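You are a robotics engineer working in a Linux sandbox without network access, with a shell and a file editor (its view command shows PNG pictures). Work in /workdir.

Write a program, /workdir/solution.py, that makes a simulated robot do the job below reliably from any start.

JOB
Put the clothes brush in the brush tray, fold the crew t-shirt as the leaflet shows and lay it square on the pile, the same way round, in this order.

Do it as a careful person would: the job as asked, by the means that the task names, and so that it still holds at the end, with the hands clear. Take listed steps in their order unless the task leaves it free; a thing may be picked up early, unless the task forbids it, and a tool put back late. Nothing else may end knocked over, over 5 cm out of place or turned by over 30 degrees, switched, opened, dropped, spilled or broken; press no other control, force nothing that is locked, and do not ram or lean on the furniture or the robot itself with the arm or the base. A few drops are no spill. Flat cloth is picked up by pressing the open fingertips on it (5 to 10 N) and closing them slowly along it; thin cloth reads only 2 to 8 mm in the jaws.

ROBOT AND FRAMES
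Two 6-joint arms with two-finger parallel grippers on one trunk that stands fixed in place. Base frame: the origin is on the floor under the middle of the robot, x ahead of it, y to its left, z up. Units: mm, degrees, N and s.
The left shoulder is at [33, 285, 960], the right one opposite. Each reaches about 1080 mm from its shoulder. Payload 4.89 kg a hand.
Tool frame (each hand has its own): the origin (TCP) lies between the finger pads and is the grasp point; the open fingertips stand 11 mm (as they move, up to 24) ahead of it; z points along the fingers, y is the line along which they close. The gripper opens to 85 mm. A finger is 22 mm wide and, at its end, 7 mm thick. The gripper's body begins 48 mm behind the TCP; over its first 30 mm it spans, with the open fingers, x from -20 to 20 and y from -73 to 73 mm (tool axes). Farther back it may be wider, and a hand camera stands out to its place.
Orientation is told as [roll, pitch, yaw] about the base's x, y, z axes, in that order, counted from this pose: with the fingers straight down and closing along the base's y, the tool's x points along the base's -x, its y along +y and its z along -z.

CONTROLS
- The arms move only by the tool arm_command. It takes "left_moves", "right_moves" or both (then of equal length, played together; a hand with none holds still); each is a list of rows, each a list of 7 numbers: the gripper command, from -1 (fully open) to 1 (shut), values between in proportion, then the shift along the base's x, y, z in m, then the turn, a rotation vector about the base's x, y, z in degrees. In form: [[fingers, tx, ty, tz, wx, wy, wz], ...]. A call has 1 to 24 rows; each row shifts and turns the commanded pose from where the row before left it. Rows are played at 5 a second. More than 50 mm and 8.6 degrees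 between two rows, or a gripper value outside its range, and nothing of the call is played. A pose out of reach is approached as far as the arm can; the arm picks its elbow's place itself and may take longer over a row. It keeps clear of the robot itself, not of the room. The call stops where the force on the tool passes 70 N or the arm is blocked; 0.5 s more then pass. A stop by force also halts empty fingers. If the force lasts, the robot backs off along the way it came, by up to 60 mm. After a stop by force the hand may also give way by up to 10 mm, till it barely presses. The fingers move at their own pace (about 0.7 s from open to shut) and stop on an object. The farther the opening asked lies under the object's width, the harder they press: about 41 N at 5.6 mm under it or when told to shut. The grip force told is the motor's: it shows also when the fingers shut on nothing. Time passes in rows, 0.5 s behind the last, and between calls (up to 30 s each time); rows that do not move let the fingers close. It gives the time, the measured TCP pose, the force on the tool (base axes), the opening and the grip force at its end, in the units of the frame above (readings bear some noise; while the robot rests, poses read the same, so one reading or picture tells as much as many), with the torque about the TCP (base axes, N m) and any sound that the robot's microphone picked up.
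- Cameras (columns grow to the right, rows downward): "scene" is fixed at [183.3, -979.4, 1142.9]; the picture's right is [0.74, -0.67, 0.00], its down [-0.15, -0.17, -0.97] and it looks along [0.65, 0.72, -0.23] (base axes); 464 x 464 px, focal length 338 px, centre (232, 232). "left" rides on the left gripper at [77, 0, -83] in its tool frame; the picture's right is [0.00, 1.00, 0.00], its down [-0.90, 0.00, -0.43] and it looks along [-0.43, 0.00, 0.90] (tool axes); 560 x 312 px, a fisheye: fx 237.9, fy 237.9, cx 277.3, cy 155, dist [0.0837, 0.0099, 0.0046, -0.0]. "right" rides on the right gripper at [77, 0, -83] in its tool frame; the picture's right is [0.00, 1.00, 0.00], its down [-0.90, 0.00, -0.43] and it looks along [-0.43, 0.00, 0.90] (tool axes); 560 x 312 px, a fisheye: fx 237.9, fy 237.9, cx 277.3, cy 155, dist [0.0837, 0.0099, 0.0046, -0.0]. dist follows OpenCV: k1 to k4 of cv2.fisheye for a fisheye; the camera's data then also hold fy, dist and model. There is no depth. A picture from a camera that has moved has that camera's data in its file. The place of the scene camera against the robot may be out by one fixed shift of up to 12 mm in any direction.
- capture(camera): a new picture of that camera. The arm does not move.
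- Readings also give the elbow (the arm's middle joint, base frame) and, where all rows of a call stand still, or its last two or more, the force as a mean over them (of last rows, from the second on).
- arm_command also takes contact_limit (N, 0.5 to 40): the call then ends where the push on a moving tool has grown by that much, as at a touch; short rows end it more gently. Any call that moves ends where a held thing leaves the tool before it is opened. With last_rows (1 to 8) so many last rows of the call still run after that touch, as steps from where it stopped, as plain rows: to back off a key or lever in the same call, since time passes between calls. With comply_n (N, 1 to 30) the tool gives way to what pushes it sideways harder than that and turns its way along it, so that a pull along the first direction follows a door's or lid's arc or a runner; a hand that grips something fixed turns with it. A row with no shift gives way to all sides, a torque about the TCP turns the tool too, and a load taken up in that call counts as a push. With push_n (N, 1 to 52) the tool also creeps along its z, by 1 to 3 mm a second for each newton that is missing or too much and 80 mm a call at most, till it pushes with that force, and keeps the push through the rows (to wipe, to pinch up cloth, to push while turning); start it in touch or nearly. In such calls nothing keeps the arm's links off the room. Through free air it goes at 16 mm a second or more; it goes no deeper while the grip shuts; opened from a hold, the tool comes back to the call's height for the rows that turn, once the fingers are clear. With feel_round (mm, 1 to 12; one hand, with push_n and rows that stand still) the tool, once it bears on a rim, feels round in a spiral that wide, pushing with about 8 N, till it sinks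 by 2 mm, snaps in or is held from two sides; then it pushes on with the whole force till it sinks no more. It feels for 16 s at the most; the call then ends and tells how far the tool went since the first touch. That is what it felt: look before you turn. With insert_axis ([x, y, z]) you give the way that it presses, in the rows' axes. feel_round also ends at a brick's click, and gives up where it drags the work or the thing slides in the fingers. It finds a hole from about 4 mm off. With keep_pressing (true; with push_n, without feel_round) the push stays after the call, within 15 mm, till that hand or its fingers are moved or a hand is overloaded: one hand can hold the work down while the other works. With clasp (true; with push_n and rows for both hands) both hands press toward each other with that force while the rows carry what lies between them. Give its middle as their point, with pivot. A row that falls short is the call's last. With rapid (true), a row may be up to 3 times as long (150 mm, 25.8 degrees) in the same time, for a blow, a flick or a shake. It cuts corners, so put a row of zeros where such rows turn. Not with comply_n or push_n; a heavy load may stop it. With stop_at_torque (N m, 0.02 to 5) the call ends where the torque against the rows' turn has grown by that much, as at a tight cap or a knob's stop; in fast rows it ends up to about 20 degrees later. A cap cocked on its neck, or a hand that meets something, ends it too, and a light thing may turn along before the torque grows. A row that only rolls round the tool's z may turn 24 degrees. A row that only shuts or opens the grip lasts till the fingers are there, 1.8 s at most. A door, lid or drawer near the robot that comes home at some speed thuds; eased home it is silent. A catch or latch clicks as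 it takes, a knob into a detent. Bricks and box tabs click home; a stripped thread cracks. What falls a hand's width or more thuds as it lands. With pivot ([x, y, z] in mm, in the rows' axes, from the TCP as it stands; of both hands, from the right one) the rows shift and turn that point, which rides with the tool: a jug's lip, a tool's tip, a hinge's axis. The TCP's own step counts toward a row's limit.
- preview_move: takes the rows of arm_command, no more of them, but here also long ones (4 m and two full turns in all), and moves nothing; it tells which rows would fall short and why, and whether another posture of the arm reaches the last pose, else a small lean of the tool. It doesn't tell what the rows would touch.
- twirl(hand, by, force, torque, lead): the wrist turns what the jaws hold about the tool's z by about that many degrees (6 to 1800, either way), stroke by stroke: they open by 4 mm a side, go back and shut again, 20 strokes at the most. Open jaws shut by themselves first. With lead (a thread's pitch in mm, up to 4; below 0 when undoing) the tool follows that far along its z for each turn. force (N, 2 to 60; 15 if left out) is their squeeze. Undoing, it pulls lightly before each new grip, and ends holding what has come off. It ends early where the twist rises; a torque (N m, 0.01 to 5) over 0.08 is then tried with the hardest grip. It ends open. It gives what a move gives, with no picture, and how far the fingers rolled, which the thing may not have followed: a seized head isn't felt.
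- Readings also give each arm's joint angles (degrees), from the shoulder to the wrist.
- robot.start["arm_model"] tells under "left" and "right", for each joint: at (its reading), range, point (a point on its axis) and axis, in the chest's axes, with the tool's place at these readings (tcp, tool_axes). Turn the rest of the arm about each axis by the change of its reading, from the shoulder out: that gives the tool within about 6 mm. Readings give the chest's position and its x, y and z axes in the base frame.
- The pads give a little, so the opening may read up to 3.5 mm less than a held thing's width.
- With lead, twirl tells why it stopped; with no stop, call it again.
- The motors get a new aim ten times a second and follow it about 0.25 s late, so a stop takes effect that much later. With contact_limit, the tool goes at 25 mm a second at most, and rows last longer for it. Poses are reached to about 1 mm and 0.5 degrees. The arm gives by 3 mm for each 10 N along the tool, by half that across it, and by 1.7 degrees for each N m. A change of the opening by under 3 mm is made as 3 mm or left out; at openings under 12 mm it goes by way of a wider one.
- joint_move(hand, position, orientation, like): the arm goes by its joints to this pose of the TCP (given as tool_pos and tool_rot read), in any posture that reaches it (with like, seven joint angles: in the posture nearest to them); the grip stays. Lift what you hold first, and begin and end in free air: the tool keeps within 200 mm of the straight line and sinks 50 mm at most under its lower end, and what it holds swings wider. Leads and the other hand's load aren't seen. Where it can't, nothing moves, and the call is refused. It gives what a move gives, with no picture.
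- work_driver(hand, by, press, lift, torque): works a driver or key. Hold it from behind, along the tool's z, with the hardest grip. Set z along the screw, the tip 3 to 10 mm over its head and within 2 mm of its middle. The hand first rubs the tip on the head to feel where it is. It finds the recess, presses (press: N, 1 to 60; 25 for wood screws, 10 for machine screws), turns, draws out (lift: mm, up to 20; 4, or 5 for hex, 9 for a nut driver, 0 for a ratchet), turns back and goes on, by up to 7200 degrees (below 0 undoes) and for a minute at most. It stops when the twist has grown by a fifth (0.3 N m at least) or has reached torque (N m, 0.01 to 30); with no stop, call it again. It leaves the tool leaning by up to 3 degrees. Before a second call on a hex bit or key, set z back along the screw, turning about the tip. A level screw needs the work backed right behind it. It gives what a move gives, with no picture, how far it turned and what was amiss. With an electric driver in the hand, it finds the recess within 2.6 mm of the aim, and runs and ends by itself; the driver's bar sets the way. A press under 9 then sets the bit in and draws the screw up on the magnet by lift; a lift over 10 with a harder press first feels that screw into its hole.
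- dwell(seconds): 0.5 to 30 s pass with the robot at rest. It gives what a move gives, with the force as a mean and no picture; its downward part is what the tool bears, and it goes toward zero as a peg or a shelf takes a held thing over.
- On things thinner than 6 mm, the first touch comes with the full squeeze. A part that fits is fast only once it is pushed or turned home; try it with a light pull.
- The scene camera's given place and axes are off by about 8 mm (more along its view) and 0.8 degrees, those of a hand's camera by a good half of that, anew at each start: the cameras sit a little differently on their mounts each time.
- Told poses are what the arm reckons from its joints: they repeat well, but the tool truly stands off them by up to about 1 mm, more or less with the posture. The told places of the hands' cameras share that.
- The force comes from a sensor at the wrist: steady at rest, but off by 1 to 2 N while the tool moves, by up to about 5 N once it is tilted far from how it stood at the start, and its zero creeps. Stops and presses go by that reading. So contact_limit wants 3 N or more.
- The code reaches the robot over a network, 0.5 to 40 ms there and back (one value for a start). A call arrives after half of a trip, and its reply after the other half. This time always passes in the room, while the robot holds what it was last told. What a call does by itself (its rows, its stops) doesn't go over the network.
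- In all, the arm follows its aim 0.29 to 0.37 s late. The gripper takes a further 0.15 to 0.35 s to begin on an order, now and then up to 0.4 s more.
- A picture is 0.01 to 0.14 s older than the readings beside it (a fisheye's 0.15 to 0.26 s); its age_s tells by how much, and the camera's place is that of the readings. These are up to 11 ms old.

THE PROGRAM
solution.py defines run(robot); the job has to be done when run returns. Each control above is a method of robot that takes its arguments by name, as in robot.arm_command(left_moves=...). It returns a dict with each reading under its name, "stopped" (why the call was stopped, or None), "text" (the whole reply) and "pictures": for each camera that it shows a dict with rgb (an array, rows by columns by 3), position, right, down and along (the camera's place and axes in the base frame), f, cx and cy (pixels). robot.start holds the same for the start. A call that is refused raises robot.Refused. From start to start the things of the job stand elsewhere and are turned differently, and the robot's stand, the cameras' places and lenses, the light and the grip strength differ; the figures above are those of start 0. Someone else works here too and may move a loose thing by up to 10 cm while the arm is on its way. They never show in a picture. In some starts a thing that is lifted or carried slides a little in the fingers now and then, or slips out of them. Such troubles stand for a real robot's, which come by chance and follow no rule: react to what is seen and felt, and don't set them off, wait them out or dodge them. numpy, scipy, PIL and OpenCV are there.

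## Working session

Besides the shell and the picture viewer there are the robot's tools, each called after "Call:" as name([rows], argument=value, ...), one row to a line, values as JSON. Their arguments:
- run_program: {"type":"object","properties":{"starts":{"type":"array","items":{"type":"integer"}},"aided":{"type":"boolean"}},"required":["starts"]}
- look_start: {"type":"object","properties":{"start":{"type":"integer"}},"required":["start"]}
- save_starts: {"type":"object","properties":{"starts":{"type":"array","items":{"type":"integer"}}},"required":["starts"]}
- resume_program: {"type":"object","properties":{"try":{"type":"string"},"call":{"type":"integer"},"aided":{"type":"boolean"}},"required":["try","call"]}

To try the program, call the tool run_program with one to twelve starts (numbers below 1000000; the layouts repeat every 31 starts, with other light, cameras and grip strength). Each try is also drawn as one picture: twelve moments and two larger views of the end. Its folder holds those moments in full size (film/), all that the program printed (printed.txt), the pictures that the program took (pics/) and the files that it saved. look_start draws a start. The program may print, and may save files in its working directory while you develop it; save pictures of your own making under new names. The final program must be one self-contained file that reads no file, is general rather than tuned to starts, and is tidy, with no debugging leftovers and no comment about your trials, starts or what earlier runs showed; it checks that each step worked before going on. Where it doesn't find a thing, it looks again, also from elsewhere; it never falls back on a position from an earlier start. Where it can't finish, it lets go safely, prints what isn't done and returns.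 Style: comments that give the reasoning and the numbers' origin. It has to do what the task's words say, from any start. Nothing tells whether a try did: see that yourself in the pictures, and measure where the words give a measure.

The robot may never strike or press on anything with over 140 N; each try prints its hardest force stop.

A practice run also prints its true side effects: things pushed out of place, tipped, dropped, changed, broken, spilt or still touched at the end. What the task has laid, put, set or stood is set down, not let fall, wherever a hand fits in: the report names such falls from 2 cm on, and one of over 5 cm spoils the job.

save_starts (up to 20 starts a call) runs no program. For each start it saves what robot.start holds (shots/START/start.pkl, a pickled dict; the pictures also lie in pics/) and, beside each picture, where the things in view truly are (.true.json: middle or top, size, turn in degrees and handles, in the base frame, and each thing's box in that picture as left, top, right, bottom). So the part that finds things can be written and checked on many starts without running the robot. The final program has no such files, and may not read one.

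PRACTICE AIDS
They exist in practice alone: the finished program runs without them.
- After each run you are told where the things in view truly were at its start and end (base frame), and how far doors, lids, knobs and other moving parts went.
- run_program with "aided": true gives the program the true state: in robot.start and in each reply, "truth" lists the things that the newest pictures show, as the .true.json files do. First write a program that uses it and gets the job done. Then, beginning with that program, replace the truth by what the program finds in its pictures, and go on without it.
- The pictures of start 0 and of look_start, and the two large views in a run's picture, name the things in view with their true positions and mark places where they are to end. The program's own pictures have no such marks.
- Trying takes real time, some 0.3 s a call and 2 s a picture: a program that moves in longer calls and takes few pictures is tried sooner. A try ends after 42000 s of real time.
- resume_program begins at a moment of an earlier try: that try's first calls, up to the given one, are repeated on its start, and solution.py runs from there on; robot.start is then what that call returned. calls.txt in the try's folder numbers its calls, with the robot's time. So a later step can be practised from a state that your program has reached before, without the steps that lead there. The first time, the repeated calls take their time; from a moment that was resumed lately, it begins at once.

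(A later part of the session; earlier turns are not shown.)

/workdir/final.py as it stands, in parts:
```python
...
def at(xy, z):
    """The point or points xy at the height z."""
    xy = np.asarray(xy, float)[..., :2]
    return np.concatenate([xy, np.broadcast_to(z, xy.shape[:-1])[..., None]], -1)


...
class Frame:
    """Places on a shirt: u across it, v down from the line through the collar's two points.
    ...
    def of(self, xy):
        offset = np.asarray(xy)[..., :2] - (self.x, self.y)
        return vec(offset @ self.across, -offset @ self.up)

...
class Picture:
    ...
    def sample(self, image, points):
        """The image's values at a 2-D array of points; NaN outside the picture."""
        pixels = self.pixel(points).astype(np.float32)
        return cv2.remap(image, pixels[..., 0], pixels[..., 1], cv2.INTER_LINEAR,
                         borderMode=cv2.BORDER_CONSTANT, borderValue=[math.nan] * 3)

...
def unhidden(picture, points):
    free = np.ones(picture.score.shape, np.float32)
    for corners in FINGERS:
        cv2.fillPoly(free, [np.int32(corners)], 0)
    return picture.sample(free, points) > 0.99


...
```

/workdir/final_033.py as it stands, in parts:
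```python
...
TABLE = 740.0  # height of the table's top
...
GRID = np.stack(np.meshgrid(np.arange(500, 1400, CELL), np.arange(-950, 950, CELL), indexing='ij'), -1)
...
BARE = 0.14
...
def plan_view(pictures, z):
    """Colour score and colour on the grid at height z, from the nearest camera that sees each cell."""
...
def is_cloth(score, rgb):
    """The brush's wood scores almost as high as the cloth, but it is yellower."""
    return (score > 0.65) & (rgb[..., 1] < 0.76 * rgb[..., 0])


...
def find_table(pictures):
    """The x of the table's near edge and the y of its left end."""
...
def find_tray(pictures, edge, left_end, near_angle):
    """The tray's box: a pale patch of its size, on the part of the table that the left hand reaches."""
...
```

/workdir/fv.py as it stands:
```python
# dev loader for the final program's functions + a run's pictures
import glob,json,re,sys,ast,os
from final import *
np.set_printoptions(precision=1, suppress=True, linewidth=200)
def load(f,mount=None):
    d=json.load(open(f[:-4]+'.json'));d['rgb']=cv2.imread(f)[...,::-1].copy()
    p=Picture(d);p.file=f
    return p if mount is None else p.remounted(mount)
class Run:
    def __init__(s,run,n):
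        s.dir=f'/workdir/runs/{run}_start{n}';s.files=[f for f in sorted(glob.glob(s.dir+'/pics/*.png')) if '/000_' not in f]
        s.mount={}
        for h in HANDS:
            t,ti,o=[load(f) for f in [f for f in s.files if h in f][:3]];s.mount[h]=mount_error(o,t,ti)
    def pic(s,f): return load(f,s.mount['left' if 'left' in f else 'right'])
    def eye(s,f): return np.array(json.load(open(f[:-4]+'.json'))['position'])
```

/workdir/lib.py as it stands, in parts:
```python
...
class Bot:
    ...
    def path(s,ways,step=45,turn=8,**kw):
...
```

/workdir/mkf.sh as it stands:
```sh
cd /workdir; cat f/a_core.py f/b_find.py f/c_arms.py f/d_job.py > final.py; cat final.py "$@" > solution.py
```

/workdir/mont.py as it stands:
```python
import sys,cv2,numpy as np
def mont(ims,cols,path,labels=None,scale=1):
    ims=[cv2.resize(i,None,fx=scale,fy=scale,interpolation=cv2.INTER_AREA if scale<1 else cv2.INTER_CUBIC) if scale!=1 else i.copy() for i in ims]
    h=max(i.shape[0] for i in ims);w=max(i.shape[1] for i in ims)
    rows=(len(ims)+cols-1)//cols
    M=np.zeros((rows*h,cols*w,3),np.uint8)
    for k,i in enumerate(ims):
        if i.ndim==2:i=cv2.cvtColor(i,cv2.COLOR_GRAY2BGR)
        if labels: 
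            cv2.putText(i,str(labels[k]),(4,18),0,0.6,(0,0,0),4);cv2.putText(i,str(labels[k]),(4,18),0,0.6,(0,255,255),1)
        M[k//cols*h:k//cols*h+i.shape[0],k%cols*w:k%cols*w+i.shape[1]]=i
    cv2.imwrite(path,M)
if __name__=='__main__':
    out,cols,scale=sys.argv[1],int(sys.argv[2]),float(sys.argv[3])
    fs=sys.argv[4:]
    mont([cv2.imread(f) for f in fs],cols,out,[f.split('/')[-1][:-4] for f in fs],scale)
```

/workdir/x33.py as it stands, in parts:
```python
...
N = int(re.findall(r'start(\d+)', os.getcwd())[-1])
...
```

Call:
run_program(starts=[4132,4467,4686,4731,4767,4782,4819,4861,4880,4920,4955,4976], aided=true)

```text
start 4132: the program ran to its end; ended at 135 s after 87 calls; force stops 0; side effects: none; picture: runs/035_start4132/film.png
truly, at the start (base frame, mm): clothes brush middle [833.0, -436.0, 796.0], turned -76.0 degrees; crew tray top [684.0, 375.0, 744.0], turned 11.0 degrees; orange crew t-shirt middle [845.0, 65.0, 749.0], its own corners (two of the hem, then the upper outer ends) [[927.0, -36.0, 775.0], [772.0, 131.0, 765.0], [892.0, -250.0, 741.0], [832.0, 417.0, 741.0]], the middle of its top edge [1032.0, 108.0, 742.0], 50% lying open; brush tray middle [684.0, 375.0, 751.0], turned 11.0 degrees
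truly, at the end (base frame, mm): clothes brush middle [689.0, 363.0, 760.0], turned 12.0 degrees; crew tray top [685.0, 376.0, 744.0], turned 11.0 degrees; orange crew t-shirt middle [845.0, 65.0, 749.0], its own corners (two of the hem, then the upper outer ends) [[927.0, -36.0, 775.0], [772.0, 131.0, 765.0], [892.0, -249.0, 741.0], [832.0, 417.0, 741.0]], the middle of its top edge [1032.0, 108.0, 742.0], 50% lying open; brush tray middle [685.0, 376.0, 751.0], turned 11.0 degrees
Stopped: test ends here.
Not done: take the shirt up; spread it face down; fold its far side in; slide its near side onto the table; fold its near side in; slide it back; fold its hem up; bring the pile near; lay the shirt on the pile; pat it flat; put the pile back; put the tray back.

start 4467: the program ran to its end; ended at 137 s after 91 calls; force stops 0; side effects: none; picture: runs/035_start4467/film.png
truly, at the start (base frame, mm): clothes brush middle [850.0, -380.0, 796.0], turned -81.0 degrees; crew tray top [694.0, 403.0, 744.0], turned -16.0 degrees; orange crew t-shirt middle [845.0, 115.0, 749.0], its own corners (two of the hem, then the upper outer ends) [[927.0, 14.0, 775.0], [772.0, 181.0, 765.0], [892.0, -200.0, 741.0], [832.0, 467.0, 741.0]], the middle of its top edge [1032.0, 158.0, 742.0], 50% lying open; brush tray middle [694.0, 403.0, 751.0], turned -16.0 degrees
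truly, at the end (base frame, mm): clothes brush middle [699.0, 397.0, 764.0], turned 163.0 degrees; crew tray top [692.0, 406.0, 744.0], turned -17.0 degrees; orange crew t-shirt middle [845.0, 114.0, 749.0], its own corners (two of the hem, then the upper outer ends) [[927.0, 14.0, 775.0], [773.0, 163.0, 761.0], [892.0, -200.0, 741.0], [832.0, 467.0, 741.0]], the middle of its top edge [1032.0, 158.0, 742.0], 50% lying open; brush tray middle [692.0, 406.0, 751.0], turned -17.0 degrees
Stopped: test ends here.
Not done: take the shirt up; spread it face down; fold its far side in; slide its near side onto the table; fold its near side in; slide it back; fold its hem up; bring the pile near; lay the shirt on the pile; pat it flat; put the pile back; put the tray back.

start 4686: the program ran to its end; ended at 135 s after 90 calls; force stops 0; side effects: none; picture: runs/035_start4686/film.png
truly, at the start (base frame, mm): clothes brush middle [846.0, -402.0, 796.0], turned -69.0 degrees; crew tray top [697.0, 404.0, 744.0], turned -22.0 degrees; orange crew t-shirt middle [845.0, 115.0, 749.0], its own corners (two of the hem, then the upper outer ends) [[927.0, 14.0, 775.0], [772.0, 181.0, 765.0], [892.0, -200.0, 741.0], [832.0, 467.0, 741.0]], the middle of its top edge [1032.0, 158.0, 742.0], 50% lying open; brush tray middle [697.0, 404.0, 751.0], turned -22.0 degrees; folded crew t-shirt middle [859.0, -412.0, 769.0], turned -80.0 degrees; folded crew t-shirt middle [861.0, -400.0, 749.0], turned -82.0 degrees
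truly, at the end (base frame, mm): clothes brush middle [696.0, 402.0, 760.0], turned 157.0 degrees; crew tray top [698.0, 406.0, 744.0], turned -22.0 degrees; orange crew t-shirt middle [845.0, 115.0, 749.0], its own corners (two of the hem, then the upper outer ends) [[927.0, 14.0, 775.0], [772.0, 181.0, 766.0], [892.0, -200.0, 741.0], [832.0, 467.0, 741.0]], the middle of its top edge [1032.0, 158.0, 742.0], 50% lying open; brush tray middle [698.0, 406.0, 751.0], turned -22.0 degrees
Stopped: test ends here.
Not done: take the shirt up; spread it face down; fold its far side in; slide its near side onto the table; fold its near side in; slide it back; fold its hem up; bring the pile near; lay the shirt on the pile; pat it flat; put the pile back; put the tray back.

start 4731: the program ran to its end; ended at 132 s after 88 calls; force stops 0; side effects: none; picture: runs/035_start4731/film.png
truly, at the start (base frame, mm): clothes brush middle [851.0, -472.0, 796.0], turned -82.0 degrees; crew tray top [709.0, 315.0, 744.0], turned 10.0 degrees; orange crew t-shirt middle [845.0, 65.0, 749.0], its own corners (two of the hem, then the upper outer ends) [[927.0, -36.0, 775.0], [772.0, 131.0, 765.0], [892.0, -250.0, 741.0], [832.0, 417.0, 741.0]], the middle of its top edge [1032.0, 108.0, 742.0], 50% lying open; brush tray middle [709.0, 315.0, 751.0], turned 10.0 degrees
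truly, at the end (base frame, mm): clothes brush middle [714.0, 306.0, 760.0], turned -169.0 degrees; crew tray top [709.0, 315.0, 744.0], turned 11.0 degrees; orange crew t-shirt middle [845.0, 64.0, 749.0], its own corners (two of the hem, then the upper outer ends) [[927.0, -36.0, 775.0], [771.0, 131.0, 766.0], [892.0, -250.0, 741.0], [832.0, 417.0, 741.0]], the middle of its top edge [1032.0, 108.0, 742.0], 50% lying open
Stopped: test ends here.
Not done: take the shirt up; spread it face down; fold its far side in; slide its near side onto the table; fold its near side in; slide it back; fold its hem up; bring the pile near; lay the shirt on the pile; pat it flat; put the pile back; put the tray back.

start 4767: the program ran to its end; ended at 132 s after 89 calls; force stops 0; side effects: none; picture: runs/035_start4767/film.png
truly, at the start (base frame, mm): clothes brush middle [855.0, -376.0, 796.0], turned -80.0 degrees; crew tray top [707.0, 481.0, 744.0], turned -3.0 degrees; orange crew t-shirt middle [845.0, 165.0, 749.0], its own corners (two of the hem, then the upper outer ends) [[927.0, 64.0, 775.0], [772.0, 231.0, 765.0], [892.0, -150.0, 741.0], [832.0, 517.0, 741.0]], the middle of its top edge [1032.0, 208.0, 742.0], 50% lying open; brush tray middle [707.0, 481.0, 751.0], turned -3.0 degrees; folded crew t-shirt middle [866.0, -388.0, 769.0], turned -91.0 degrees; folded crew t-shirt middle [871.0, -386.0, 749.0], turned -93.0 degrees
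truly, at the end (base frame, mm): clothes brush middle [715.0, 476.0, 765.0], turned 176.0 degrees; crew tray top [710.0, 481.0, 744.0], turned -4.0 degrees; orange crew t-shirt middle [845.0, 164.0, 749.0], its own corners (two of the hem, then the upper outer ends) [[927.0, 64.0, 775.0], [773.0, 221.0, 764.0], [892.0, -150.0, 741.0], [833.0, 517.0, 741.0]], the middle of its top edge [1032.0, 208.0, 742.0], 50% lying open; brush tray middle [710.0, 481.0, 751.0], turned -4.0 degrees
Stopped: test ends here.
Not done: take the shirt up; spread it face down; fold its far side in; slide its near side onto the table; fold its near side in; slide it back; fold its hem up; bring the pile near; lay the shirt on the pile; pat it flat; put the pile back; put the tray back.

start 4782: the program ran to its end; ended at 19 s after 22 calls; force stops 0; side effects: none; picture: runs/035_start4782/film.png
truly, at the start (base frame, mm): clothes brush middle [807.0, -301.0, 796.0], turned -76.0 degrees; crew tray top [690.0, 407.0, 744.0], turned -2.0 degrees; orange crew t-shirt middle [845.0, 215.0, 749.0], its own corners (two of the hem, then the upper outer ends) [[927.0, 114.0, 775.0], [772.0, 281.0, 765.0], [892.0, -100.0, 741.0], [833.0, 567.0, 741.0]], the middle of its top edge [1032.0, 258.0, 742.0], 50% lying open; brush tray middle [690.0, 407.0, 751.0], turned -2.0 degrees; folded crew t-shirt middle [819.0, -313.0, 769.0], turned -87.0 degrees; folded crew t-shirt middle [823.0, -307.0, 749.0], turned -90.0 degrees
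truly, at the end (base frame, mm): clothes brush middle [807.0, -301.0, 796.0], turned -76.0 degrees; crew tray top [690.0, 407.0, 744.0], turned -2.0 degrees; orange crew t-shirt middle [845.0, 215.0, 749.0], its own corners (two of the hem, then the upper outer ends) [[927.0, 114.0, 775.0], [772.0, 281.0, 765.0], [892.0, -100.0, 741.0], [833.0, 567.0, 741.0]], the middle of its top edge [1032.0, 258.0, 742.0], 50% lying open; brush tray middle [690.0, 407.0, 751.0], turned -2.0 degrees; tile leaflet middle [650.0, -932.0, 873.0], turned 0.0 degrees
Stopped: the tray cannot be found.
Not done: look over the table; put the brush in the tray; slide the tray aside; take the shirt up; spread it face down; fold its far side in; slide its near side onto the table; fold its near side in; slide it back; fold its hem up; bring the pile near; lay the shirt on the pile; pat it flat; put the pile back; put the tray back.

start 4819: the program ran to its end; ended at 154 s after 108 calls; force stops 0; side effects: none; picture: runs/035_start4819/film.png
truly, at the start (base frame, mm): clothes brush middle [859.0, -419.0, 796.0], turned -72.0 degrees; crew tray top [677.0, 416.0, 744.0], turned -6.0 degrees; orange crew t-shirt middle [845.0, 115.0, 749.0], its own corners (two of the hem, then the upper outer ends) [[927.0, 14.0, 775.0], [772.0, 181.0, 765.0], [892.0, -200.0, 741.0], [832.0, 467.0, 741.0]], the middle of its top edge [1032.0, 158.0, 742.0], 50% lying open; brush tray middle [677.0, 416.0, 751.0], turned -6.0 degrees
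truly, at the end (base frame, mm): clothes brush middle [675.0, 408.0, 760.0], turned 174.0 degrees; crew tray top [675.0, 419.0, 744.0], turned -6.0 degrees; orange crew t-shirt middle [845.0, 114.0, 749.0], its own corners (two of the hem, then the upper outer ends) [[927.0, 15.0, 775.0], [770.0, 169.0, 763.0], [892.0, -200.0, 741.0], [832.0, 467.0, 741.0]], the middle of its top edge [1032.0, 158.0, 742.0], 50% lying open; brush tray middle [675.0, 419.0, 751.0], turned -6.0 degrees
Stopped: test ends here.
Not done: take the shirt up; spread it face down; fold its far side in; slide its near side onto the table; fold its near side in; slide it back; fold its hem up; bring the pile near; lay the shirt on the pile; pat it flat; put the pile back; put the tray back.

start 4861: the program ran to its end; ended at 169 s after 114 calls; force stops 0; side effects: none; picture: runs/035_start4861/film.png
truly, at the start (base frame, mm): clothes brush middle [842.0, -513.0, 796.0], turned -90.0 degrees; crew tray top [689.0, 237.0, 744.0], turned 5.0 degrees; orange crew t-shirt middle [845.0, 15.0, 749.0], its own corners (two of the hem, then the upper outer ends) [[927.0, -86.0, 775.0], [772.0, 81.0, 765.0], [892.0, -299.0, 741.0], [832.0, 368.0, 741.0]], the middle of its top edge [1032.0, 59.0, 742.0], 50% lying open; folded crew t-shirt middle [851.0, -528.0, 769.0], turned -101.0 degrees; folded crew t-shirt middle [855.0, -524.0, 749.0], turned -103.0 degrees; brush tray middle [689.0, 237.0, 751.0], turned 5.0 degrees
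truly, at the end (base frame, mm): clothes brush middle [696.0, 236.0, 760.0], turned -174.0 degrees; crew tray top [695.0, 237.0, 744.0], turned 5.0 degrees; orange crew t-shirt middle [844.0, 14.0, 749.0], its own corners (two of the hem, then the upper outer ends) [[927.0, -86.0, 775.0], [773.0, 67.0, 764.0], [892.0, -299.0, 741.0], [832.0, 368.0, 741.0]], the middle of its top edge [1032.0, 59.0, 742.0], 50% lying open
Stopped: test ends here.
Not done: take the shirt up; spread it face down; fold its far side in; slide its near side onto the table; fold its near side in; slide it back; fold its hem up; bring the pile near; lay the shirt on the pile; pat it flat; put the pile back; put the tray back.

start 4880: the program ran to its end; ended at 168 s after 127 calls; force stops 0; side effects: none; picture: runs/035_start4880/film.png
truly, at the start (base frame, mm): clothes brush middle [910.0, -349.0, 796.0], turned -76.0 degrees; crew tray top [736.0, 390.0, 744.0], turned -1.0 degrees; orange crew t-shirt middle [895.0, 165.0, 749.0], its own corners (two of the hem, then the upper outer ends) [[977.0, 64.0, 775.0], [822.0, 231.0, 765.0], [942.0, -150.0, 741.0], [882.0, 517.0, 741.0]], the middle of its top edge [1082.0, 208.0, 742.0], 50% lying open; brush tray middle [736.0, 390.0, 751.0], turned -1.0 degrees; folded crew t-shirt middle [922.0, -361.0, 769.0], turned -87.0 degrees; folded crew t-shirt middle [926.0, -354.0, 749.0], turned -90.0 degrees
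truly, at the end (base frame, mm): clothes brush middle [740.0, 377.0, 760.0], turned 178.0 degrees; crew tray top [737.0, 390.0, 744.0], turned 0.0 degrees; orange crew t-shirt middle [898.0, 166.0, 749.0], its own corners (two of the hem, then the upper outer ends) [[977.0, 64.0, 775.0], [822.0, 231.0, 766.0], [942.0, -150.0, 741.0], [894.0, 525.0, 741.0]], the middle of its top edge [1082.0, 208.0, 742.0], 49% lying open; brush tray middle [737.0, 390.0, 751.0], turned 0.0 degrees
Stopped: test ends here.
Not done: take the shirt up; spread it face down; fold its far side in; slide its near side onto the table; fold its near side in; slide it back; fold its hem up; bring the pile near; lay the shirt on the pile; pat it flat; put the pile back; put the tray back.

start 4920: the program ran to its end; ended at 137 s after 90 calls; force stops 0; side effects: none; picture: runs/035_start4920/film.png
truly, at the start (base frame, mm): clothes brush middle [836.0, -458.0, 796.0], turned -83.0 degrees; crew tray top [679.0, 296.0, 744.0], turned -5.0 degrees; orange crew t-shirt middle [845.0, 65.0, 749.0], its own corners (two of the hem, then the upper outer ends) [[927.0, -36.0, 775.0], [772.0, 131.0, 765.0], [892.0, -250.0, 741.0], [832.0, 417.0, 741.0]], the middle of its top edge [1032.0, 108.0, 742.0], 50% lying open; brush tray middle [679.0, 296.0, 751.0], turned -5.0 degrees
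truly, at the end (base frame, mm): clothes brush middle [682.0, 293.0, 760.0], turned 176.0 degrees; crew tray top [681.0, 298.0, 744.0], turned -5.0 degrees; orange crew t-shirt middle [845.0, 65.0, 749.0], its own corners (two of the hem, then the upper outer ends) [[927.0, -36.0, 775.0], [772.0, 131.0, 765.0], [892.0, -250.0, 741.0], [832.0, 417.0, 741.0]], the middle of its top edge [1032.0, 108.0, 742.0], 50% lying open
Stopped: test ends here.
Not done: take the shirt up; spread it face down; fold its far side in; slide its near side onto the table; fold its near side in; slide it back; fold its hem up; bring the pile near; lay the shirt on the pile; pat it flat; put the pile back; put the tray back.

start 4955: the program ran to its end; ended at 109 s after 73 calls; force stops 0; side effects: none; picture: runs/035_start4955/film.png
truly, at the start (base frame, mm): clothes brush middle [839.0, -356.0, 796.0], turned -82.0 degrees; crew tray top [702.0, 456.0, 744.0], turned -13.0 degrees; orange crew t-shirt middle [845.0, 165.0, 749.0], its own corners (two of the hem, then the upper outer ends) [[927.0, 64.0, 775.0], [772.0, 231.0, 765.0], [892.0, -150.0, 741.0], [832.0, 517.0, 741.0]], the middle of its top edge [1032.0, 208.0, 742.0], 50% lying open; brush tray middle [702.0, 456.0, 751.0], turned -13.0 degrees
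truly, at the end (base frame, mm): clothes brush middle [703.0, 443.0, 760.0], turned 167.0 degrees; crew tray top [705.0, 455.0, 744.0], turned -13.0 degrees; orange crew t-shirt middle [845.0, 165.0, 749.0], its own corners (two of the hem, then the upper outer ends) [[927.0, 64.0, 775.0], [772.0, 231.0, 765.0], [892.0, -150.0, 741.0], [832.0, 517.0, 741.0]], the middle of its top edge [1032.0, 208.0, 742.0], 50% lying open; brush tray middle [705.0, 455.0, 751.0], turned -13.0 degrees
Stopped: test ends here.
Not done: take the shirt up; spread it face down; fold its far side in; slide its near side onto the table; fold its near side in; slide it back; fold its hem up; bring the pile near; lay the shirt on the pile; pat it flat; put the pile back; put the tray back.

start 4976: the program ran to its end; ended at 175 s after 111 calls; force stops 0; side effects: none; picture: runs/035_start4976/film.png
truly, at the start (base frame, mm): clothes brush middle [839.0, -410.0, 796.0], turned -69.0 degrees; crew tray top [709.0, 420.0, 744.0], turned 2.0 degrees; orange crew t-shirt middle [845.0, 115.0, 749.0], its own corners (two of the hem, then the upper outer ends) [[927.0, 14.0, 775.0], [772.0, 181.0, 765.0], [892.0, -200.0, 741.0], [832.0, 467.0, 741.0]], the middle of its top edge [1032.0, 158.0, 742.0], 50% lying open; brush tray middle [709.0, 420.0, 751.0], turned 2.0 degrees; folded crew t-shirt middle [852.0, -420.0, 769.0], turned -80.0 degrees; folded crew t-shirt middle [854.0, -408.0, 749.0], turned -82.0 degrees
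truly, at the end (base frame, mm): clothes brush middle [713.0, 405.0, 765.0], turned -179.0 degrees; crew tray top [712.0, 421.0, 744.0], turned 2.0 degrees; orange crew t-shirt middle [845.0, 115.0, 749.0], its own corners (two of the hem, then the upper outer ends) [[927.0, 14.0, 775.0], [772.0, 181.0, 766.0], [892.0, -200.0, 741.0], [832.0, 467.0, 741.0]], the middle of its top edge [1032.0, 158.0, 742.0], 50% lying open; brush tray middle [712.0, 421.0, 751.0], turned 2.0 degrees
Stopped: test ends here.
Not done: take the shirt up; spread it face down; fold its far side in; slide its near side onto the table; fold its near side in; slide it back; fold its hem up; bring the pile near; lay the shirt on the pile; pat it flat; put the pile back; put the tray back.
```

```bash
cd /workdir && sh mkf.sh; cat runs/035_start4880/log.txt; R=runs/035_start; ls ${R}4782/pics | grep png | tr '\n' ' '; cat > t37.py <<'E'
from fv import *
from mont import mont
import final_033 as old
R=Run('035',4782);fs=[f for f in R.files if 'scene' not in f];edge,le=find_table([R.pic(f) for f in fs[4:6]]);print(edge,le)
ims=[]
for k in (8,10,12):
    Ps=[R.pic(f) for f in fs[k:k+2]];print(old.find_tray(Ps,edge,le,90),find_tray(Ps,edge,le,90))
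    score,rgb=plan_view(Ps,TABLE+15)
    sl=np.s_[20:260,430:930]
    pale = (score > BARE + 0.02) & ~is_cloth(score, rgb) & (GRID[..., 0] > edge + 8) & (GRID[..., 1] < le - 14)
    ims+=[cv2.imread(fs[k]),cv2.applyColorMap(np.uint8(np.clip(np.nan_to_num(score[sl])*255*1.5,0,255)),cv2.COLORMAP_TURBO),np.uint8(pale[sl])*255]
mont(ims,3,'v/a.png')
E
python3 t37.py
```

```text
take right [ 906. -349.  812.] False 9 42.0
drop ('right', 1, 0.2) 26.2 [859.3, -285.3, 862.7]
take right [ 856. -286.  812.] True 16 42.0
take left [ 754. -162.  775.] True 16 42.0
in tray True 134.8
000_left.png 000_right.png 000_scene.png 002_left.png 003_right.png 006_left.png 007_right.png 009_left.png 010_right.png 012_left.png 013_right.png 016_left.png 017_right.png 019_left.png 020_right.png 022_left.png 023_right.png 600.0 450.0
None None
None None
None None
```

View /workdir/v/a.png

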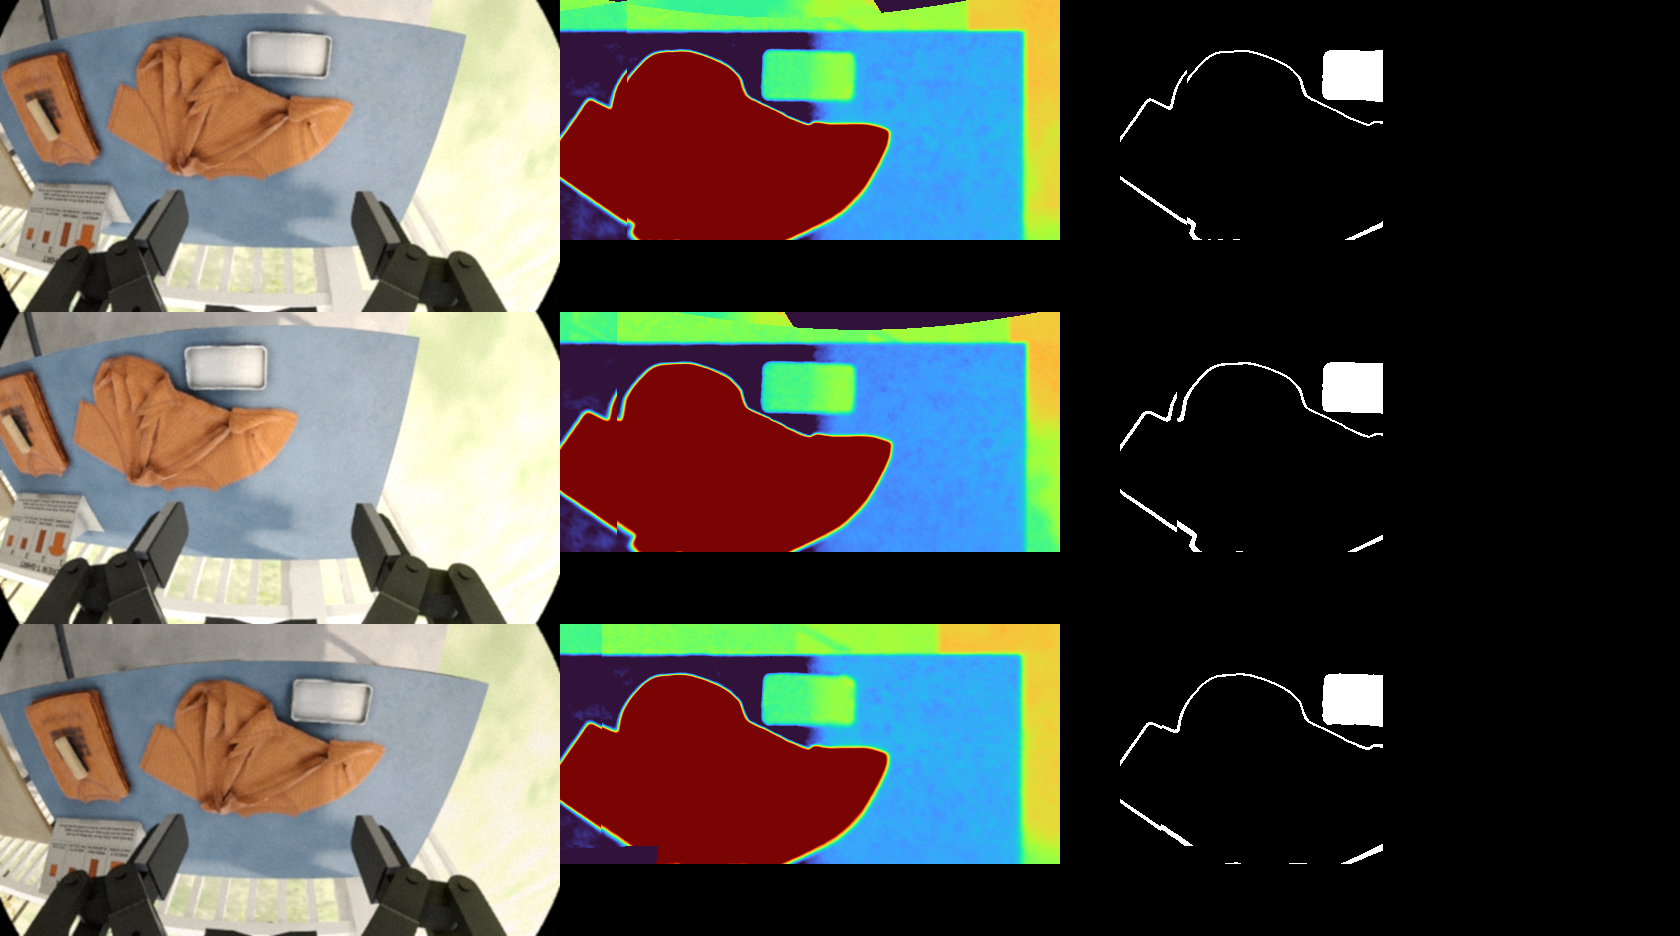

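```bash
cd /workdir && ls shots | wc -l; ls shots | sort -n | tr '\n' ' ' | cut -c1-600; df -h . | tail -1; cat shots/0/pics/000_left.true.json | head -c 1500
```

```text
33
0 1 2 3 4 5 6 7 8 9 10 11 12 13 14 15 16 17 18 19 20 21 22 23 24 25 26 27 28 29 30 31 32 
/dev/vda        252G  6.0G   76G   8% /
{"time_s": 0.0, "things": [{"name": "clothes brush", "centre": [821.0, -484.0, 796.0], "size": [42.0, 130.0, 33.0], "yaw": -78.0, "tilt": 0, "foot_top_z": [779.0, 812.0], "box": [10, 178, 51, 227]}, {"name": "crew tray", "top": [726.0, 347.0, 744.0], "size": [89.0, 174.0], "yaw": 8.0}, {"name": "orange crew t-shirt", "centre": [845.0, 15.0, 749.0], "corners": [[871.0, -317.0, 742.0], [1051.0, 138.0, 742.0], [805.0, 370.0, 742.0], [650.0, -110.0, 742.0]], "top_z": 811.0, "own_corners": [[927.0, -86.0, 775.0], [772.0, 81.0, 765.0], [892.0, -300.0, 741.0], [832.0, 367.0, 741.0]], "lies_open": 0.5, "neck": [1032.0, 58.0, 742.0], "box": [91, 124, 366, 267]}, {"name": "brush tray", "centre": [726.0, 347.0, 751.0], "size": [95.0, 180.0, 22.0], "yaw": 8.0, "tilt": 0, "foot_top_z": [740.0, 762.0], "box": [318, 136, 408, 193]}]}
```

Call:
save_starts(starts=[4782,5001,5002,5003,5004,5005,5006,5007,5008,5009,5010,5011,5012,5013,5014,5015,5016,5017,5018,5019])

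```text
shots/4782: start.pkl, pics/000_scene.true.json, pics/000_right.true.json, pics/000_left.true.json
shots/5001: start.pkl, pics/000_scene.true.json, pics/000_right.true.json, pics/000_left.true.json
shots/5002: start.pkl, pics/000_scene.true.json, pics/000_right.true.json, pics/000_left.true.json
shots/5003: start.pkl, pics/000_scene.true.json, pics/000_right.true.json, pics/000_left.true.json
shots/5004: start.pkl, pics/000_scene.true.json, pics/000_right.true.json, pics/000_left.true.json
shots/5005: start.pkl, pics/000_scene.true.json, pics/000_right.true.json, pics/000_left.true.json
shots/5006: start.pkl, pics/000_scene.true.json, pics/000_right.true.json, pics/000_left.true.json
shots/5007: start.pkl, pics/000_scene.true.json, pics/000_right.true.json, pics/000_left.true.json
shots/5008: start.pkl, pics/000_scene.true.json, pics/000_right.true.json, pics/000_left.true.json
shots/5009: start.pkl, pics/000_scene.true.json, pics/000_right.true.json, pics/000_left.true.json
shots/5010: start.pkl, pics/000_scene.true.json, pics/000_right.true.json, pics/000_left.true.json
shots/5011: start.pkl, pics/000_scene.true.json, pics/000_right.true.json, pics/000_left.true.json
shots/5012: start.pkl, pics/000_scene.true.json, pics/000_right.true.json, pics/000_left.true.json
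shots/5013: start.pkl, pics/000_scene.true.json, pics/000_right.true.json, pics/000_left.true.json
shots/5014: start.pkl, pics/000_scene.true.json, pics/000_right.true.json, pics/000_left.true.json
shots/5015: start.pkl, pics/000_scene.true.json, pics/000_right.true.json, pics/000_left.true.json
shots/5016: start.pkl, pics/000_scene.true.json, pics/000_right.true.json, pics/000_left.true.json
shots/5017: start.pkl, pics/000_scene.true.json, pics/000_right.true.json, pics/000_left.true.json
shots/5018: start.pkl, pics/000_scene.true.json, pics/000_right.true.json, pics/000_left.true.json
shots/5019: start.pkl, pics/000_scene.true.json, pics/000_right.true.json, pics/000_left.true.json
```

```bash
cd /workdir && cat > light.py <<'E'
from fv import *
from multiprocessing import Pool
import pickle
D={}
for d in sorted(glob.glob('runs/*_start*'))+sorted(glob.glob('shots/*')):
    n=int(re.findall(r'(\d+)$',d)[0])
    if os.path.exists(d+'/pics/000_left.png'):
        e=json.load(open(d+'/pics/000_left.json'))['position']
        if abs(e[2]-1162)<40 and abs(e[1]-177)<60: D[n]=d
def truth(n):
    T={}
    for c in('scene','right','left'):
        for t in json.load(open(f'shots/{n%31}/pics/000_{c}.true.json'))['things']:T[t['name']]=t
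    c=T['orange crew t-shirt']['centre'];return T,600+round(c[0]-845),650+round(c[1]-15)
def warm(P):
    r,g,b=np.moveaxis(P.rgb,-1,0);return ((r-b)/(r+b+6)).astype(np.float32)
def one(n):
    T,edge,le=truth(n);P=load(D[n]+'/pics/000_left.png');w=warm(P)
    pts=at(GRID,TABLE);W=P.sample(w,pts);S=P.sample(P.score,pts);ok=unhidden(P,pts);W=cv2.medianBlur(np.nan_to_num(W,nan=1),5)
    x,y=GRID[...,0],GRID[...,1];t=T['brush tray'];u,v=Frame(*t['centre'][:2],t['yaw']).of(GRID)
    cloth=cv2.dilate(np.uint8(~(S<.6)),np.ones((17,17)))>0
    table=ok&(x>edge+20)&(x<edge+450)&(y<le-25)&(y>-200)&~cloth&~((abs(u)<120)&(abs(v)<85))
    tray=ok&(abs(u)<78)&(abs(v)<35);floor=ok&(x<edge-15)&(x>edge-45)&(y>0)&(y<le);end=ok&(y>le+25)&(y<le+70)&(x>edge)&(x<edge+300)
    lit=P.rgb.max(-1)>50;cold=w[lit&(w<-.07)]
    return n,np.r_[np.percentile(W[table],[5,50,98]),np.percentile(W[tray],[10,90]),np.percentile(W[floor],[10,90]),np.percentile(W[end],10) if end.any() else np.nan,np.median(cold) if cold.size>500 else np.nan,np.median(w[lit&(w>.35)])]
if __name__=='__main__':
    with Pool(2) as p: res=dict(p.map(one,sorted(D)))
    pickle.dump(res,open('light.pkl','wb'));print(len(res))
E
time python3 light.py && python3 - <<'E'
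import pickle,numpy as np
np.set_printoptions(precision=2,suppress=True,linewidth=200)
r=pickle.load(open('/workdir/light.pkl','rb'));N=np.array(list(r));A=np.array(list(r.values()))
print('cols: table5 table50 table98 tray10 tray90 floor10 floor90 end10 zero cloth')
print(np.nanpercentile(A,[0,2,10,50,90,98,100],axis=0))
S=(A[:,:8]-A[:,8:9])/(A[:,9:10]-A[:,8:9]);print('score');print(np.nanpercentile(S,[0,2,10,50,90,98,100],axis=0))
print('worst table98');
for i in np.argsort(-S[:,2])[:14]: print(N[i],S[i],A[i,[0,2,3,5,8,9]])
print('worst tray10')
for i in np.argsort(S[:,3])[:8]: print(N[i],S[i],A[i,[0,2,3,5,8,9]])
print('worst floor10')
for i in np.argsort(S[:,5])[:8]: print(N[i],S[i],A[i,[0,2,3,5,8,9]])
print('gap',np.percentile(np.minimum(A[:,3],A[:,5])-A[:,2],[0,2,10,50]),'grey-cool',np.percentile(A[:,3]-A[:,0],[0,2,10,50,90,100]))
E
```

```text
27
cols: table5 table50 table98 tray10 tray90 floor10 floor90 end10 zero cloth
[[-0.3  -0.25 -0.24 -0.09 -0.07 -0.08  0.01 -0.01 -0.25  0.4 ]
 [-0.29 -0.24 -0.23 -0.08 -0.07 -0.08  0.02 -0.01 -0.24  0.4 ]
 [-0.24 -0.22 -0.2  -0.05 -0.04 -0.05  0.05  0.   -0.21  0.41]
 [-0.2  -0.15 -0.13  0.    0.01  0.01  0.09  0.06 -0.16  0.43]
 [-0.15 -0.08 -0.07  0.05  0.06  0.06  0.15  0.1  -0.12  0.48]
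 [-0.12 -0.06 -0.04  0.07  0.08  0.07  0.17  0.12 -0.09  0.53]
 [-0.1  -0.06 -0.04  0.08  0.09  0.09  0.18  0.12 -0.08  0.56]]
score
[[-0.15 -0.02  0.01  0.2   0.23  0.22  0.36  0.3 ]
 [-0.15 -0.01  0.01  0.21  0.24  0.23  0.37  0.31]
 [-0.12 -0.    0.02  0.23  0.26  0.24  0.39  0.34]
 [-0.04  0.01  0.03  0.27  0.28  0.28  0.42  0.36]
 [-0.03  0.03  0.07  0.3   0.31  0.3   0.45  0.4 ]
 [-0.03  0.1   0.12  0.31  0.33  0.31  0.49  0.41]
 [-0.02  0.12  0.14  0.32  0.33  0.31  0.52  0.41]]
worst table98
60 [-0.03  0.12  0.14  0.32  0.33  0.31  0.45  0.37] [-0.15 -0.05  0.06  0.05 -0.13  0.46]
3025 [-0.04  0.08  0.11  0.31  0.32  0.31  0.45  0.41] [-0.14 -0.06  0.06  0.06 -0.12  0.47]
14 [-0.02  0.02  0.08  0.28  0.29  0.3   0.42  0.36] [-0.1  -0.04  0.08  0.09 -0.08  0.49]
5007 [-0.04  0.01  0.07  0.27  0.29  0.3   0.52  0.37] [-0.17 -0.1   0.02  0.04 -0.15  0.47]
2604 [-0.14  0.02  0.06  0.23  0.26  0.24  0.4   0.36] [-0.18 -0.08  0.02  0.02 -0.1   0.42]
28 [-0.15  0.04  0.05  0.2   0.25  0.23  0.39  0.33] [-0.23 -0.11 -0.02 -0.   -0.14  0.45]
2035 [-0.1   0.02  0.05  0.26  0.27  0.27  0.4   0.35] [-0.22 -0.13 -0.02 -0.01 -0.17  0.41]
2022 [-0.09  0.01  0.05  0.26  0.27  0.27  0.41  0.36] [-0.22 -0.14 -0.02 -0.01 -0.17  0.41]
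3109 [-0.04  0.    0.05  0.26  0.28  0.26  0.42  0.36] [-0.14 -0.09  0.03  0.03 -0.12  0.43]
93 [-0.05  0.01  0.05  0.26  0.27  0.27  0.4   0.36] [-0.2  -0.14 -0.02 -0.01 -0.17  0.41]
7 [-0.04  0.    0.04  0.29  0.3   0.31  0.44  0.39] [-0.18 -0.13  0.03  0.04 -0.15  0.47]
4920 [-0.13  0.02  0.04  0.25  0.26  0.25  0.4   0.34] [-0.19 -0.1   0.01  0.01 -0.12  0.42]
4092 [-0.04  0.01  0.03  0.28  0.29  0.29  0.43  0.4 ] [-0.24 -0.19 -0.04 -0.03 -0.21  0.41]
0 [-0.1   0.01  0.03  0.25  0.26  0.27  0.4   0.35] [-0.2  -0.12  0.01  0.02 -0.14  0.45]
worst tray10
28 [-0.15  0.04  0.05  0.2   0.25  0.23  0.39  0.33] [-0.23 -0.11 -0.02 -0.   -0.14  0.45]
317 [-0.05 -0.02  0.01  0.22  0.23  0.22  0.36  0.32] [-0.25 -0.21 -0.08 -0.08 -0.22  0.42]
5016 [-0.09 -0.01  0.01  0.22  0.24  0.23  0.38  0.34] [-0.28 -0.22 -0.09 -0.08 -0.23  0.41]
2604 [-0.14  0.02  0.06  0.23  0.26  0.24  0.4   0.36] [-0.18 -0.08  0.02  0.02 -0.1   0.42]
4533 [-0.11  0.01  0.03  0.25  0.26  0.26  0.4   0.34] [-0.19 -0.11  0.01  0.02 -0.13  0.43]
4920 [-0.13  0.02  0.04  0.25  0.26  0.25  0.4   0.34] [-0.19 -0.1   0.01  0.01 -0.12  0.42]
0 [-0.1   0.01  0.03  0.25  0.26  0.27  0.4   0.35] [-0.2  -0.12  0.01  0.02 -0.14  0.45]
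5004 [-0.04 -0.    0.03  0.26  0.28  0.25  0.39  0.3 ] [-0.21 -0.16 -0.02 -0.03 -0.18  0.42]
worst floor10
317 [-0.05 -0.02  0.01  0.22  0.23  0.22  0.36  0.32] [-0.25 -0.21 -0.08 -0.08 -0.22  0.42]
5016 [-0.09 -0.01  0.01  0.22  0.24  0.23  0.38  0.34] [-0.28 -0.22 -0.09 -0.08 -0.23  0.41]
28 [-0.15  0.04  0.05  0.2   0.25  0.23  0.39  0.33] [-0.23 -0.11 -0.02 -0.   -0.14  0.45]
2604 [-0.14  0.02  0.06  0.23  0.26  0.24  0.4   0.36] [-0.18 -0.08  0.02  0.02 -0.1   0.42]
4920 [-0.13  0.02  0.04  0.25  0.26  0.25  0.4   0.34] [-0.19 -0.1   0.01  0.01 -0.12  0.42]
5004 [-0.04 -0.    0.03  0.26  0.28  0.25  0.39  0.3 ] [-0.21 -0.16 -0.02 -0.03 -0.18  0.42]
3109 [-0.04  0.    0.05  0.26  0.28  0.26  0.42  0.36] [-0.14 -0.09  0.03  0.03 -0.12  0.43]
4533 [-0.11  0.01  0.03  0.25  0.26  0.26  0.4   0.34] [-0.19 -0.11  0.01  0.02 -0.13  0.43]
gap [0.09 0.09 0.11 0.13] grey-cool [0.17 0.17 0.18 0.2  0.21 0.23]
real	0m2.071s
user	0m2.726s
sys	0m0.482s
```

```bash
cd /workdir && python3 - <<'E'
s=open('light.py').read()
a=s.index("    if os.path.exists");b=s.index("def truth")
s=s[:a]+"""    for f in sorted(glob.glob(d+'/pics/*_left.json'))[:6]:
        j=json.load(open(f));e=j['position']
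        if abs(e[2]-1290)<6 and abs(e[1]-380)<10 and abs(j['right'][1])>.98 and j['along'][0]>.3 and abs(j['along'][1])<.1: D[n]=f[:-5]+'.png';break
    if n not in D and os.path.exists(d+'/pics/000_left.png') and (d.startswith('shots') or json.load(open(d+'/pics/000_left.json'))['position'][2]>1050): D[n]=d+'/pics/000_left.png'
"""+s[b:]
s=s.replace("load(D[n]+'/pics/000_left.png')","load(D[n])").replace("np.percentile(W[tray],[10,90]),np.percentile(W[floor],[10,90])","np.percentile(W[tray],[10,90]) if tray.any() else [np.nan]*2,np.percentile(W[floor],[10,90]) if floor.any() else [np.nan]*2")
open('light.py','w').write(s)
open('light2.py','w').write('''
import pickle,numpy as np
np.set_printoptions(precision=2,suppress=True,linewidth=200)
r=pickle.load(open('/workdir/light.pkl','rb'));N=np.array(list(r));A=np.array(list(r.values()))
print('cols: table5 table50 table98 tray10 tray90 floor10 floor90 end10 zero cloth')
print(np.nanpercentile(A,[0,2,10,50,90,98,100],axis=0))
S=(A[:,:8]-A[:,8:9])/(A[:,9:10]-A[:,8:9]);print('score');print(np.nanpercentile(S,[0,2,10,50,90,98,100],axis=0))
print('worst table98');
for i in np.argsort(-S[:,2])[:20]: print(N[i],S[i],A[i,[0,2,3,5,8,9]])
print('worst tray10')
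for i in np.argsort(S[:,3])[:8]: print(N[i],S[i],A[i,[0,2,3,5,8,9]])
print('gap',np.nanpercentile(np.minimum(A[:,3],A[:,5])-A[:,2],[0,2,10,50]),'grey-cool',np.nanpercentile(A[:,3]-A[:,0],[0,2,10,50,90,100]))
''')
E
time python3 light.py && python3 light2.py
```

```text
216
cols: table5 table50 table98 tray10 tray90 floor10 floor90 end10 zero cloth
[[-0.29 -0.28 -0.26 -0.09 -0.08 -0.08 -0.07 -0.02 -0.27  0.38]
 [-0.28 -0.25 -0.24 -0.07 -0.06 -0.07 -0.04 -0.01 -0.25  0.39]
 [-0.25 -0.22 -0.21 -0.04 -0.03 -0.04  0.01  0.02 -0.23  0.41]
 [-0.2  -0.15 -0.13  0.    0.01  0.01  0.08  0.07 -0.15  0.46]
 [-0.14 -0.09 -0.07  0.04  0.05  0.05  0.11  0.1  -0.1   0.51]
 [-0.1  -0.07 -0.05  0.07  0.08  0.07  0.15  0.13 -0.08  0.54]
 [-0.09 -0.04 -0.03  0.1   0.11  0.11  0.18  0.14 -0.08  0.56]]
score
[[-0.17 -0.02  0.01  0.19  0.23  0.21  0.27  0.25]
 [-0.15 -0.01  0.02  0.2   0.24  0.22  0.28  0.3 ]
 [-0.12 -0.    0.02  0.23  0.25  0.24  0.3   0.33]
 [-0.05  0.01  0.03  0.27  0.28  0.28  0.38  0.36]
 [-0.02  0.02  0.06  0.29  0.3   0.29  0.42  0.39]
 [-0.02  0.09  0.13  0.3   0.31  0.3   0.44  0.4 ]
 [-0.02  0.14  0.16  0.32  0.34  0.33  0.52  0.41]]
worst table98
4880 [-0.02  0.13  0.16  0.21  0.29  0.22  0.35  0.32] [-0.14 -0.03  0.    0.01 -0.13  0.48]
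4782 [-0.03  0.14  0.16  0.27  0.32  0.3   0.42  0.39] [-0.16 -0.05  0.01  0.03 -0.15  0.45]
25 [-0.04  0.03  0.15  0.28  0.28  0.29  0.44  0.31] [-0.15 -0.05  0.02  0.03 -0.13  0.42]
4218 [-0.05  0.12  0.14  0.26  0.3   0.28  0.4   0.38] [-0.18 -0.07  0.01  0.02 -0.15  0.48]
60 [-0.03  0.1   0.13  0.22  0.29  0.25  0.35  0.26] [-0.14 -0.05  0.    0.02 -0.13  0.46]
2906 [-0.03  0.09  0.12  0.3   0.32  0.32  0.42  0.39] [-0.14 -0.05  0.06  0.07 -0.13  0.51]
2026 [-0.02  0.09  0.12  0.32  0.34  0.33  0.44  0.38] [-0.11 -0.03  0.1   0.11 -0.1   0.52]
3125 [-0.02  0.08  0.11  0.29  0.31  0.3   0.34  0.34] [-0.13 -0.05  0.06  0.07 -0.12  0.48]
188 [-0.07  0.09  0.11  0.24  0.29  0.27  0.39  0.37] [-0.19 -0.08 -0.    0.02 -0.15  0.46]
289 [-0.06  0.09  0.11  0.25  0.29  0.27  0.31  0.31] [-0.17 -0.07  0.01  0.03 -0.13  0.46]
5018 [-0.07  0.09  0.11  0.25  0.28  0.28  0.43  0.37] [-0.18 -0.08  0.01  0.03 -0.14  0.47]
30 [-0.05 -0.    0.1   0.24  0.26  0.24  0.39  0.34] [-0.16 -0.08  0.   -0.   -0.13  0.42]
700 [-0.08  0.07  0.1   0.21  0.28  0.27  0.29  0.27] [-0.16 -0.06  0.    0.04 -0.12  0.48]
5019 [-0.05  0.04  0.08  0.24  0.25  0.24  0.38  0.33] [-0.16 -0.08  0.01  0.01 -0.13  0.45]
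2879 [-0.07  0.05  0.08  0.23  0.28  0.26  0.38  0.31] [-0.15 -0.06  0.02  0.04 -0.11  0.48]
3102 [-0.02  0.02  0.07  0.26  0.27  0.28  0.38  0.35] [-0.09 -0.04  0.08  0.09 -0.08  0.55]
2703 [-0.02  0.02  0.07  0.25  0.27  0.27  0.38  0.35] [-0.09 -0.04  0.06  0.07 -0.08  0.48]
5007 [-0.04  0.01  0.07  0.27  0.29  0.3   0.52  0.37] [-0.17 -0.1   0.02  0.04 -0.15  0.47]
1418 [-0.08  0.02  0.07  0.23  0.25  0.22  0.37  0.34] [-0.14 -0.07  0.02  0.01 -0.1   0.42]
765 [-0.03  0.03  0.07  0.23  0.25  0.25  0.36  0.34] [-0.1  -0.05  0.05  0.05 -0.08  0.47]
worst tray10
4578 [-0.14  0.02  0.05  0.19  0.24  0.23  0.35  0.33] [-0.17 -0.07  0.01  0.03 -0.1   0.47]
3017 [-0.13  0.02  0.05  0.2   0.26  0.24  0.29  0.33] [-0.19 -0.09  0.    0.03 -0.12  0.48]
2 [-0.12  0.    0.04  0.2   0.24  0.23  0.34  0.28] [-0.17 -0.09 -0.    0.01 -0.11  0.43]
28 [-0.15  0.04  0.05  0.2   0.25  0.23  0.39  0.33] [-0.23 -0.11 -0.02 -0.   -0.14  0.45]
4191 [-0.13  0.02  0.05  0.2   0.25  0.24  0.37  0.25] [-0.2  -0.1  -0.01  0.01 -0.12  0.46]
64 [-0.16  0.02  0.05  0.2   0.24  0.21  0.34  0.32] [-0.19 -0.07  0.01  0.01 -0.1   0.45]
700 [-0.08  0.07  0.1   0.21  0.28  0.27  0.29  0.27] [-0.16 -0.06  0.    0.04 -0.12  0.48]
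4880 [-0.02  0.13  0.16  0.21  0.29  0.22  0.35  0.32] [-0.14 -0.03  0.    0.01 -0.13  0.48]
gap [0.03 0.07 0.09 0.14] grey-cool [0.14 0.15 0.17 0.2  0.22 0.25]
real	0m12.938s
user	0m20.641s
sys	0m3.956s
```

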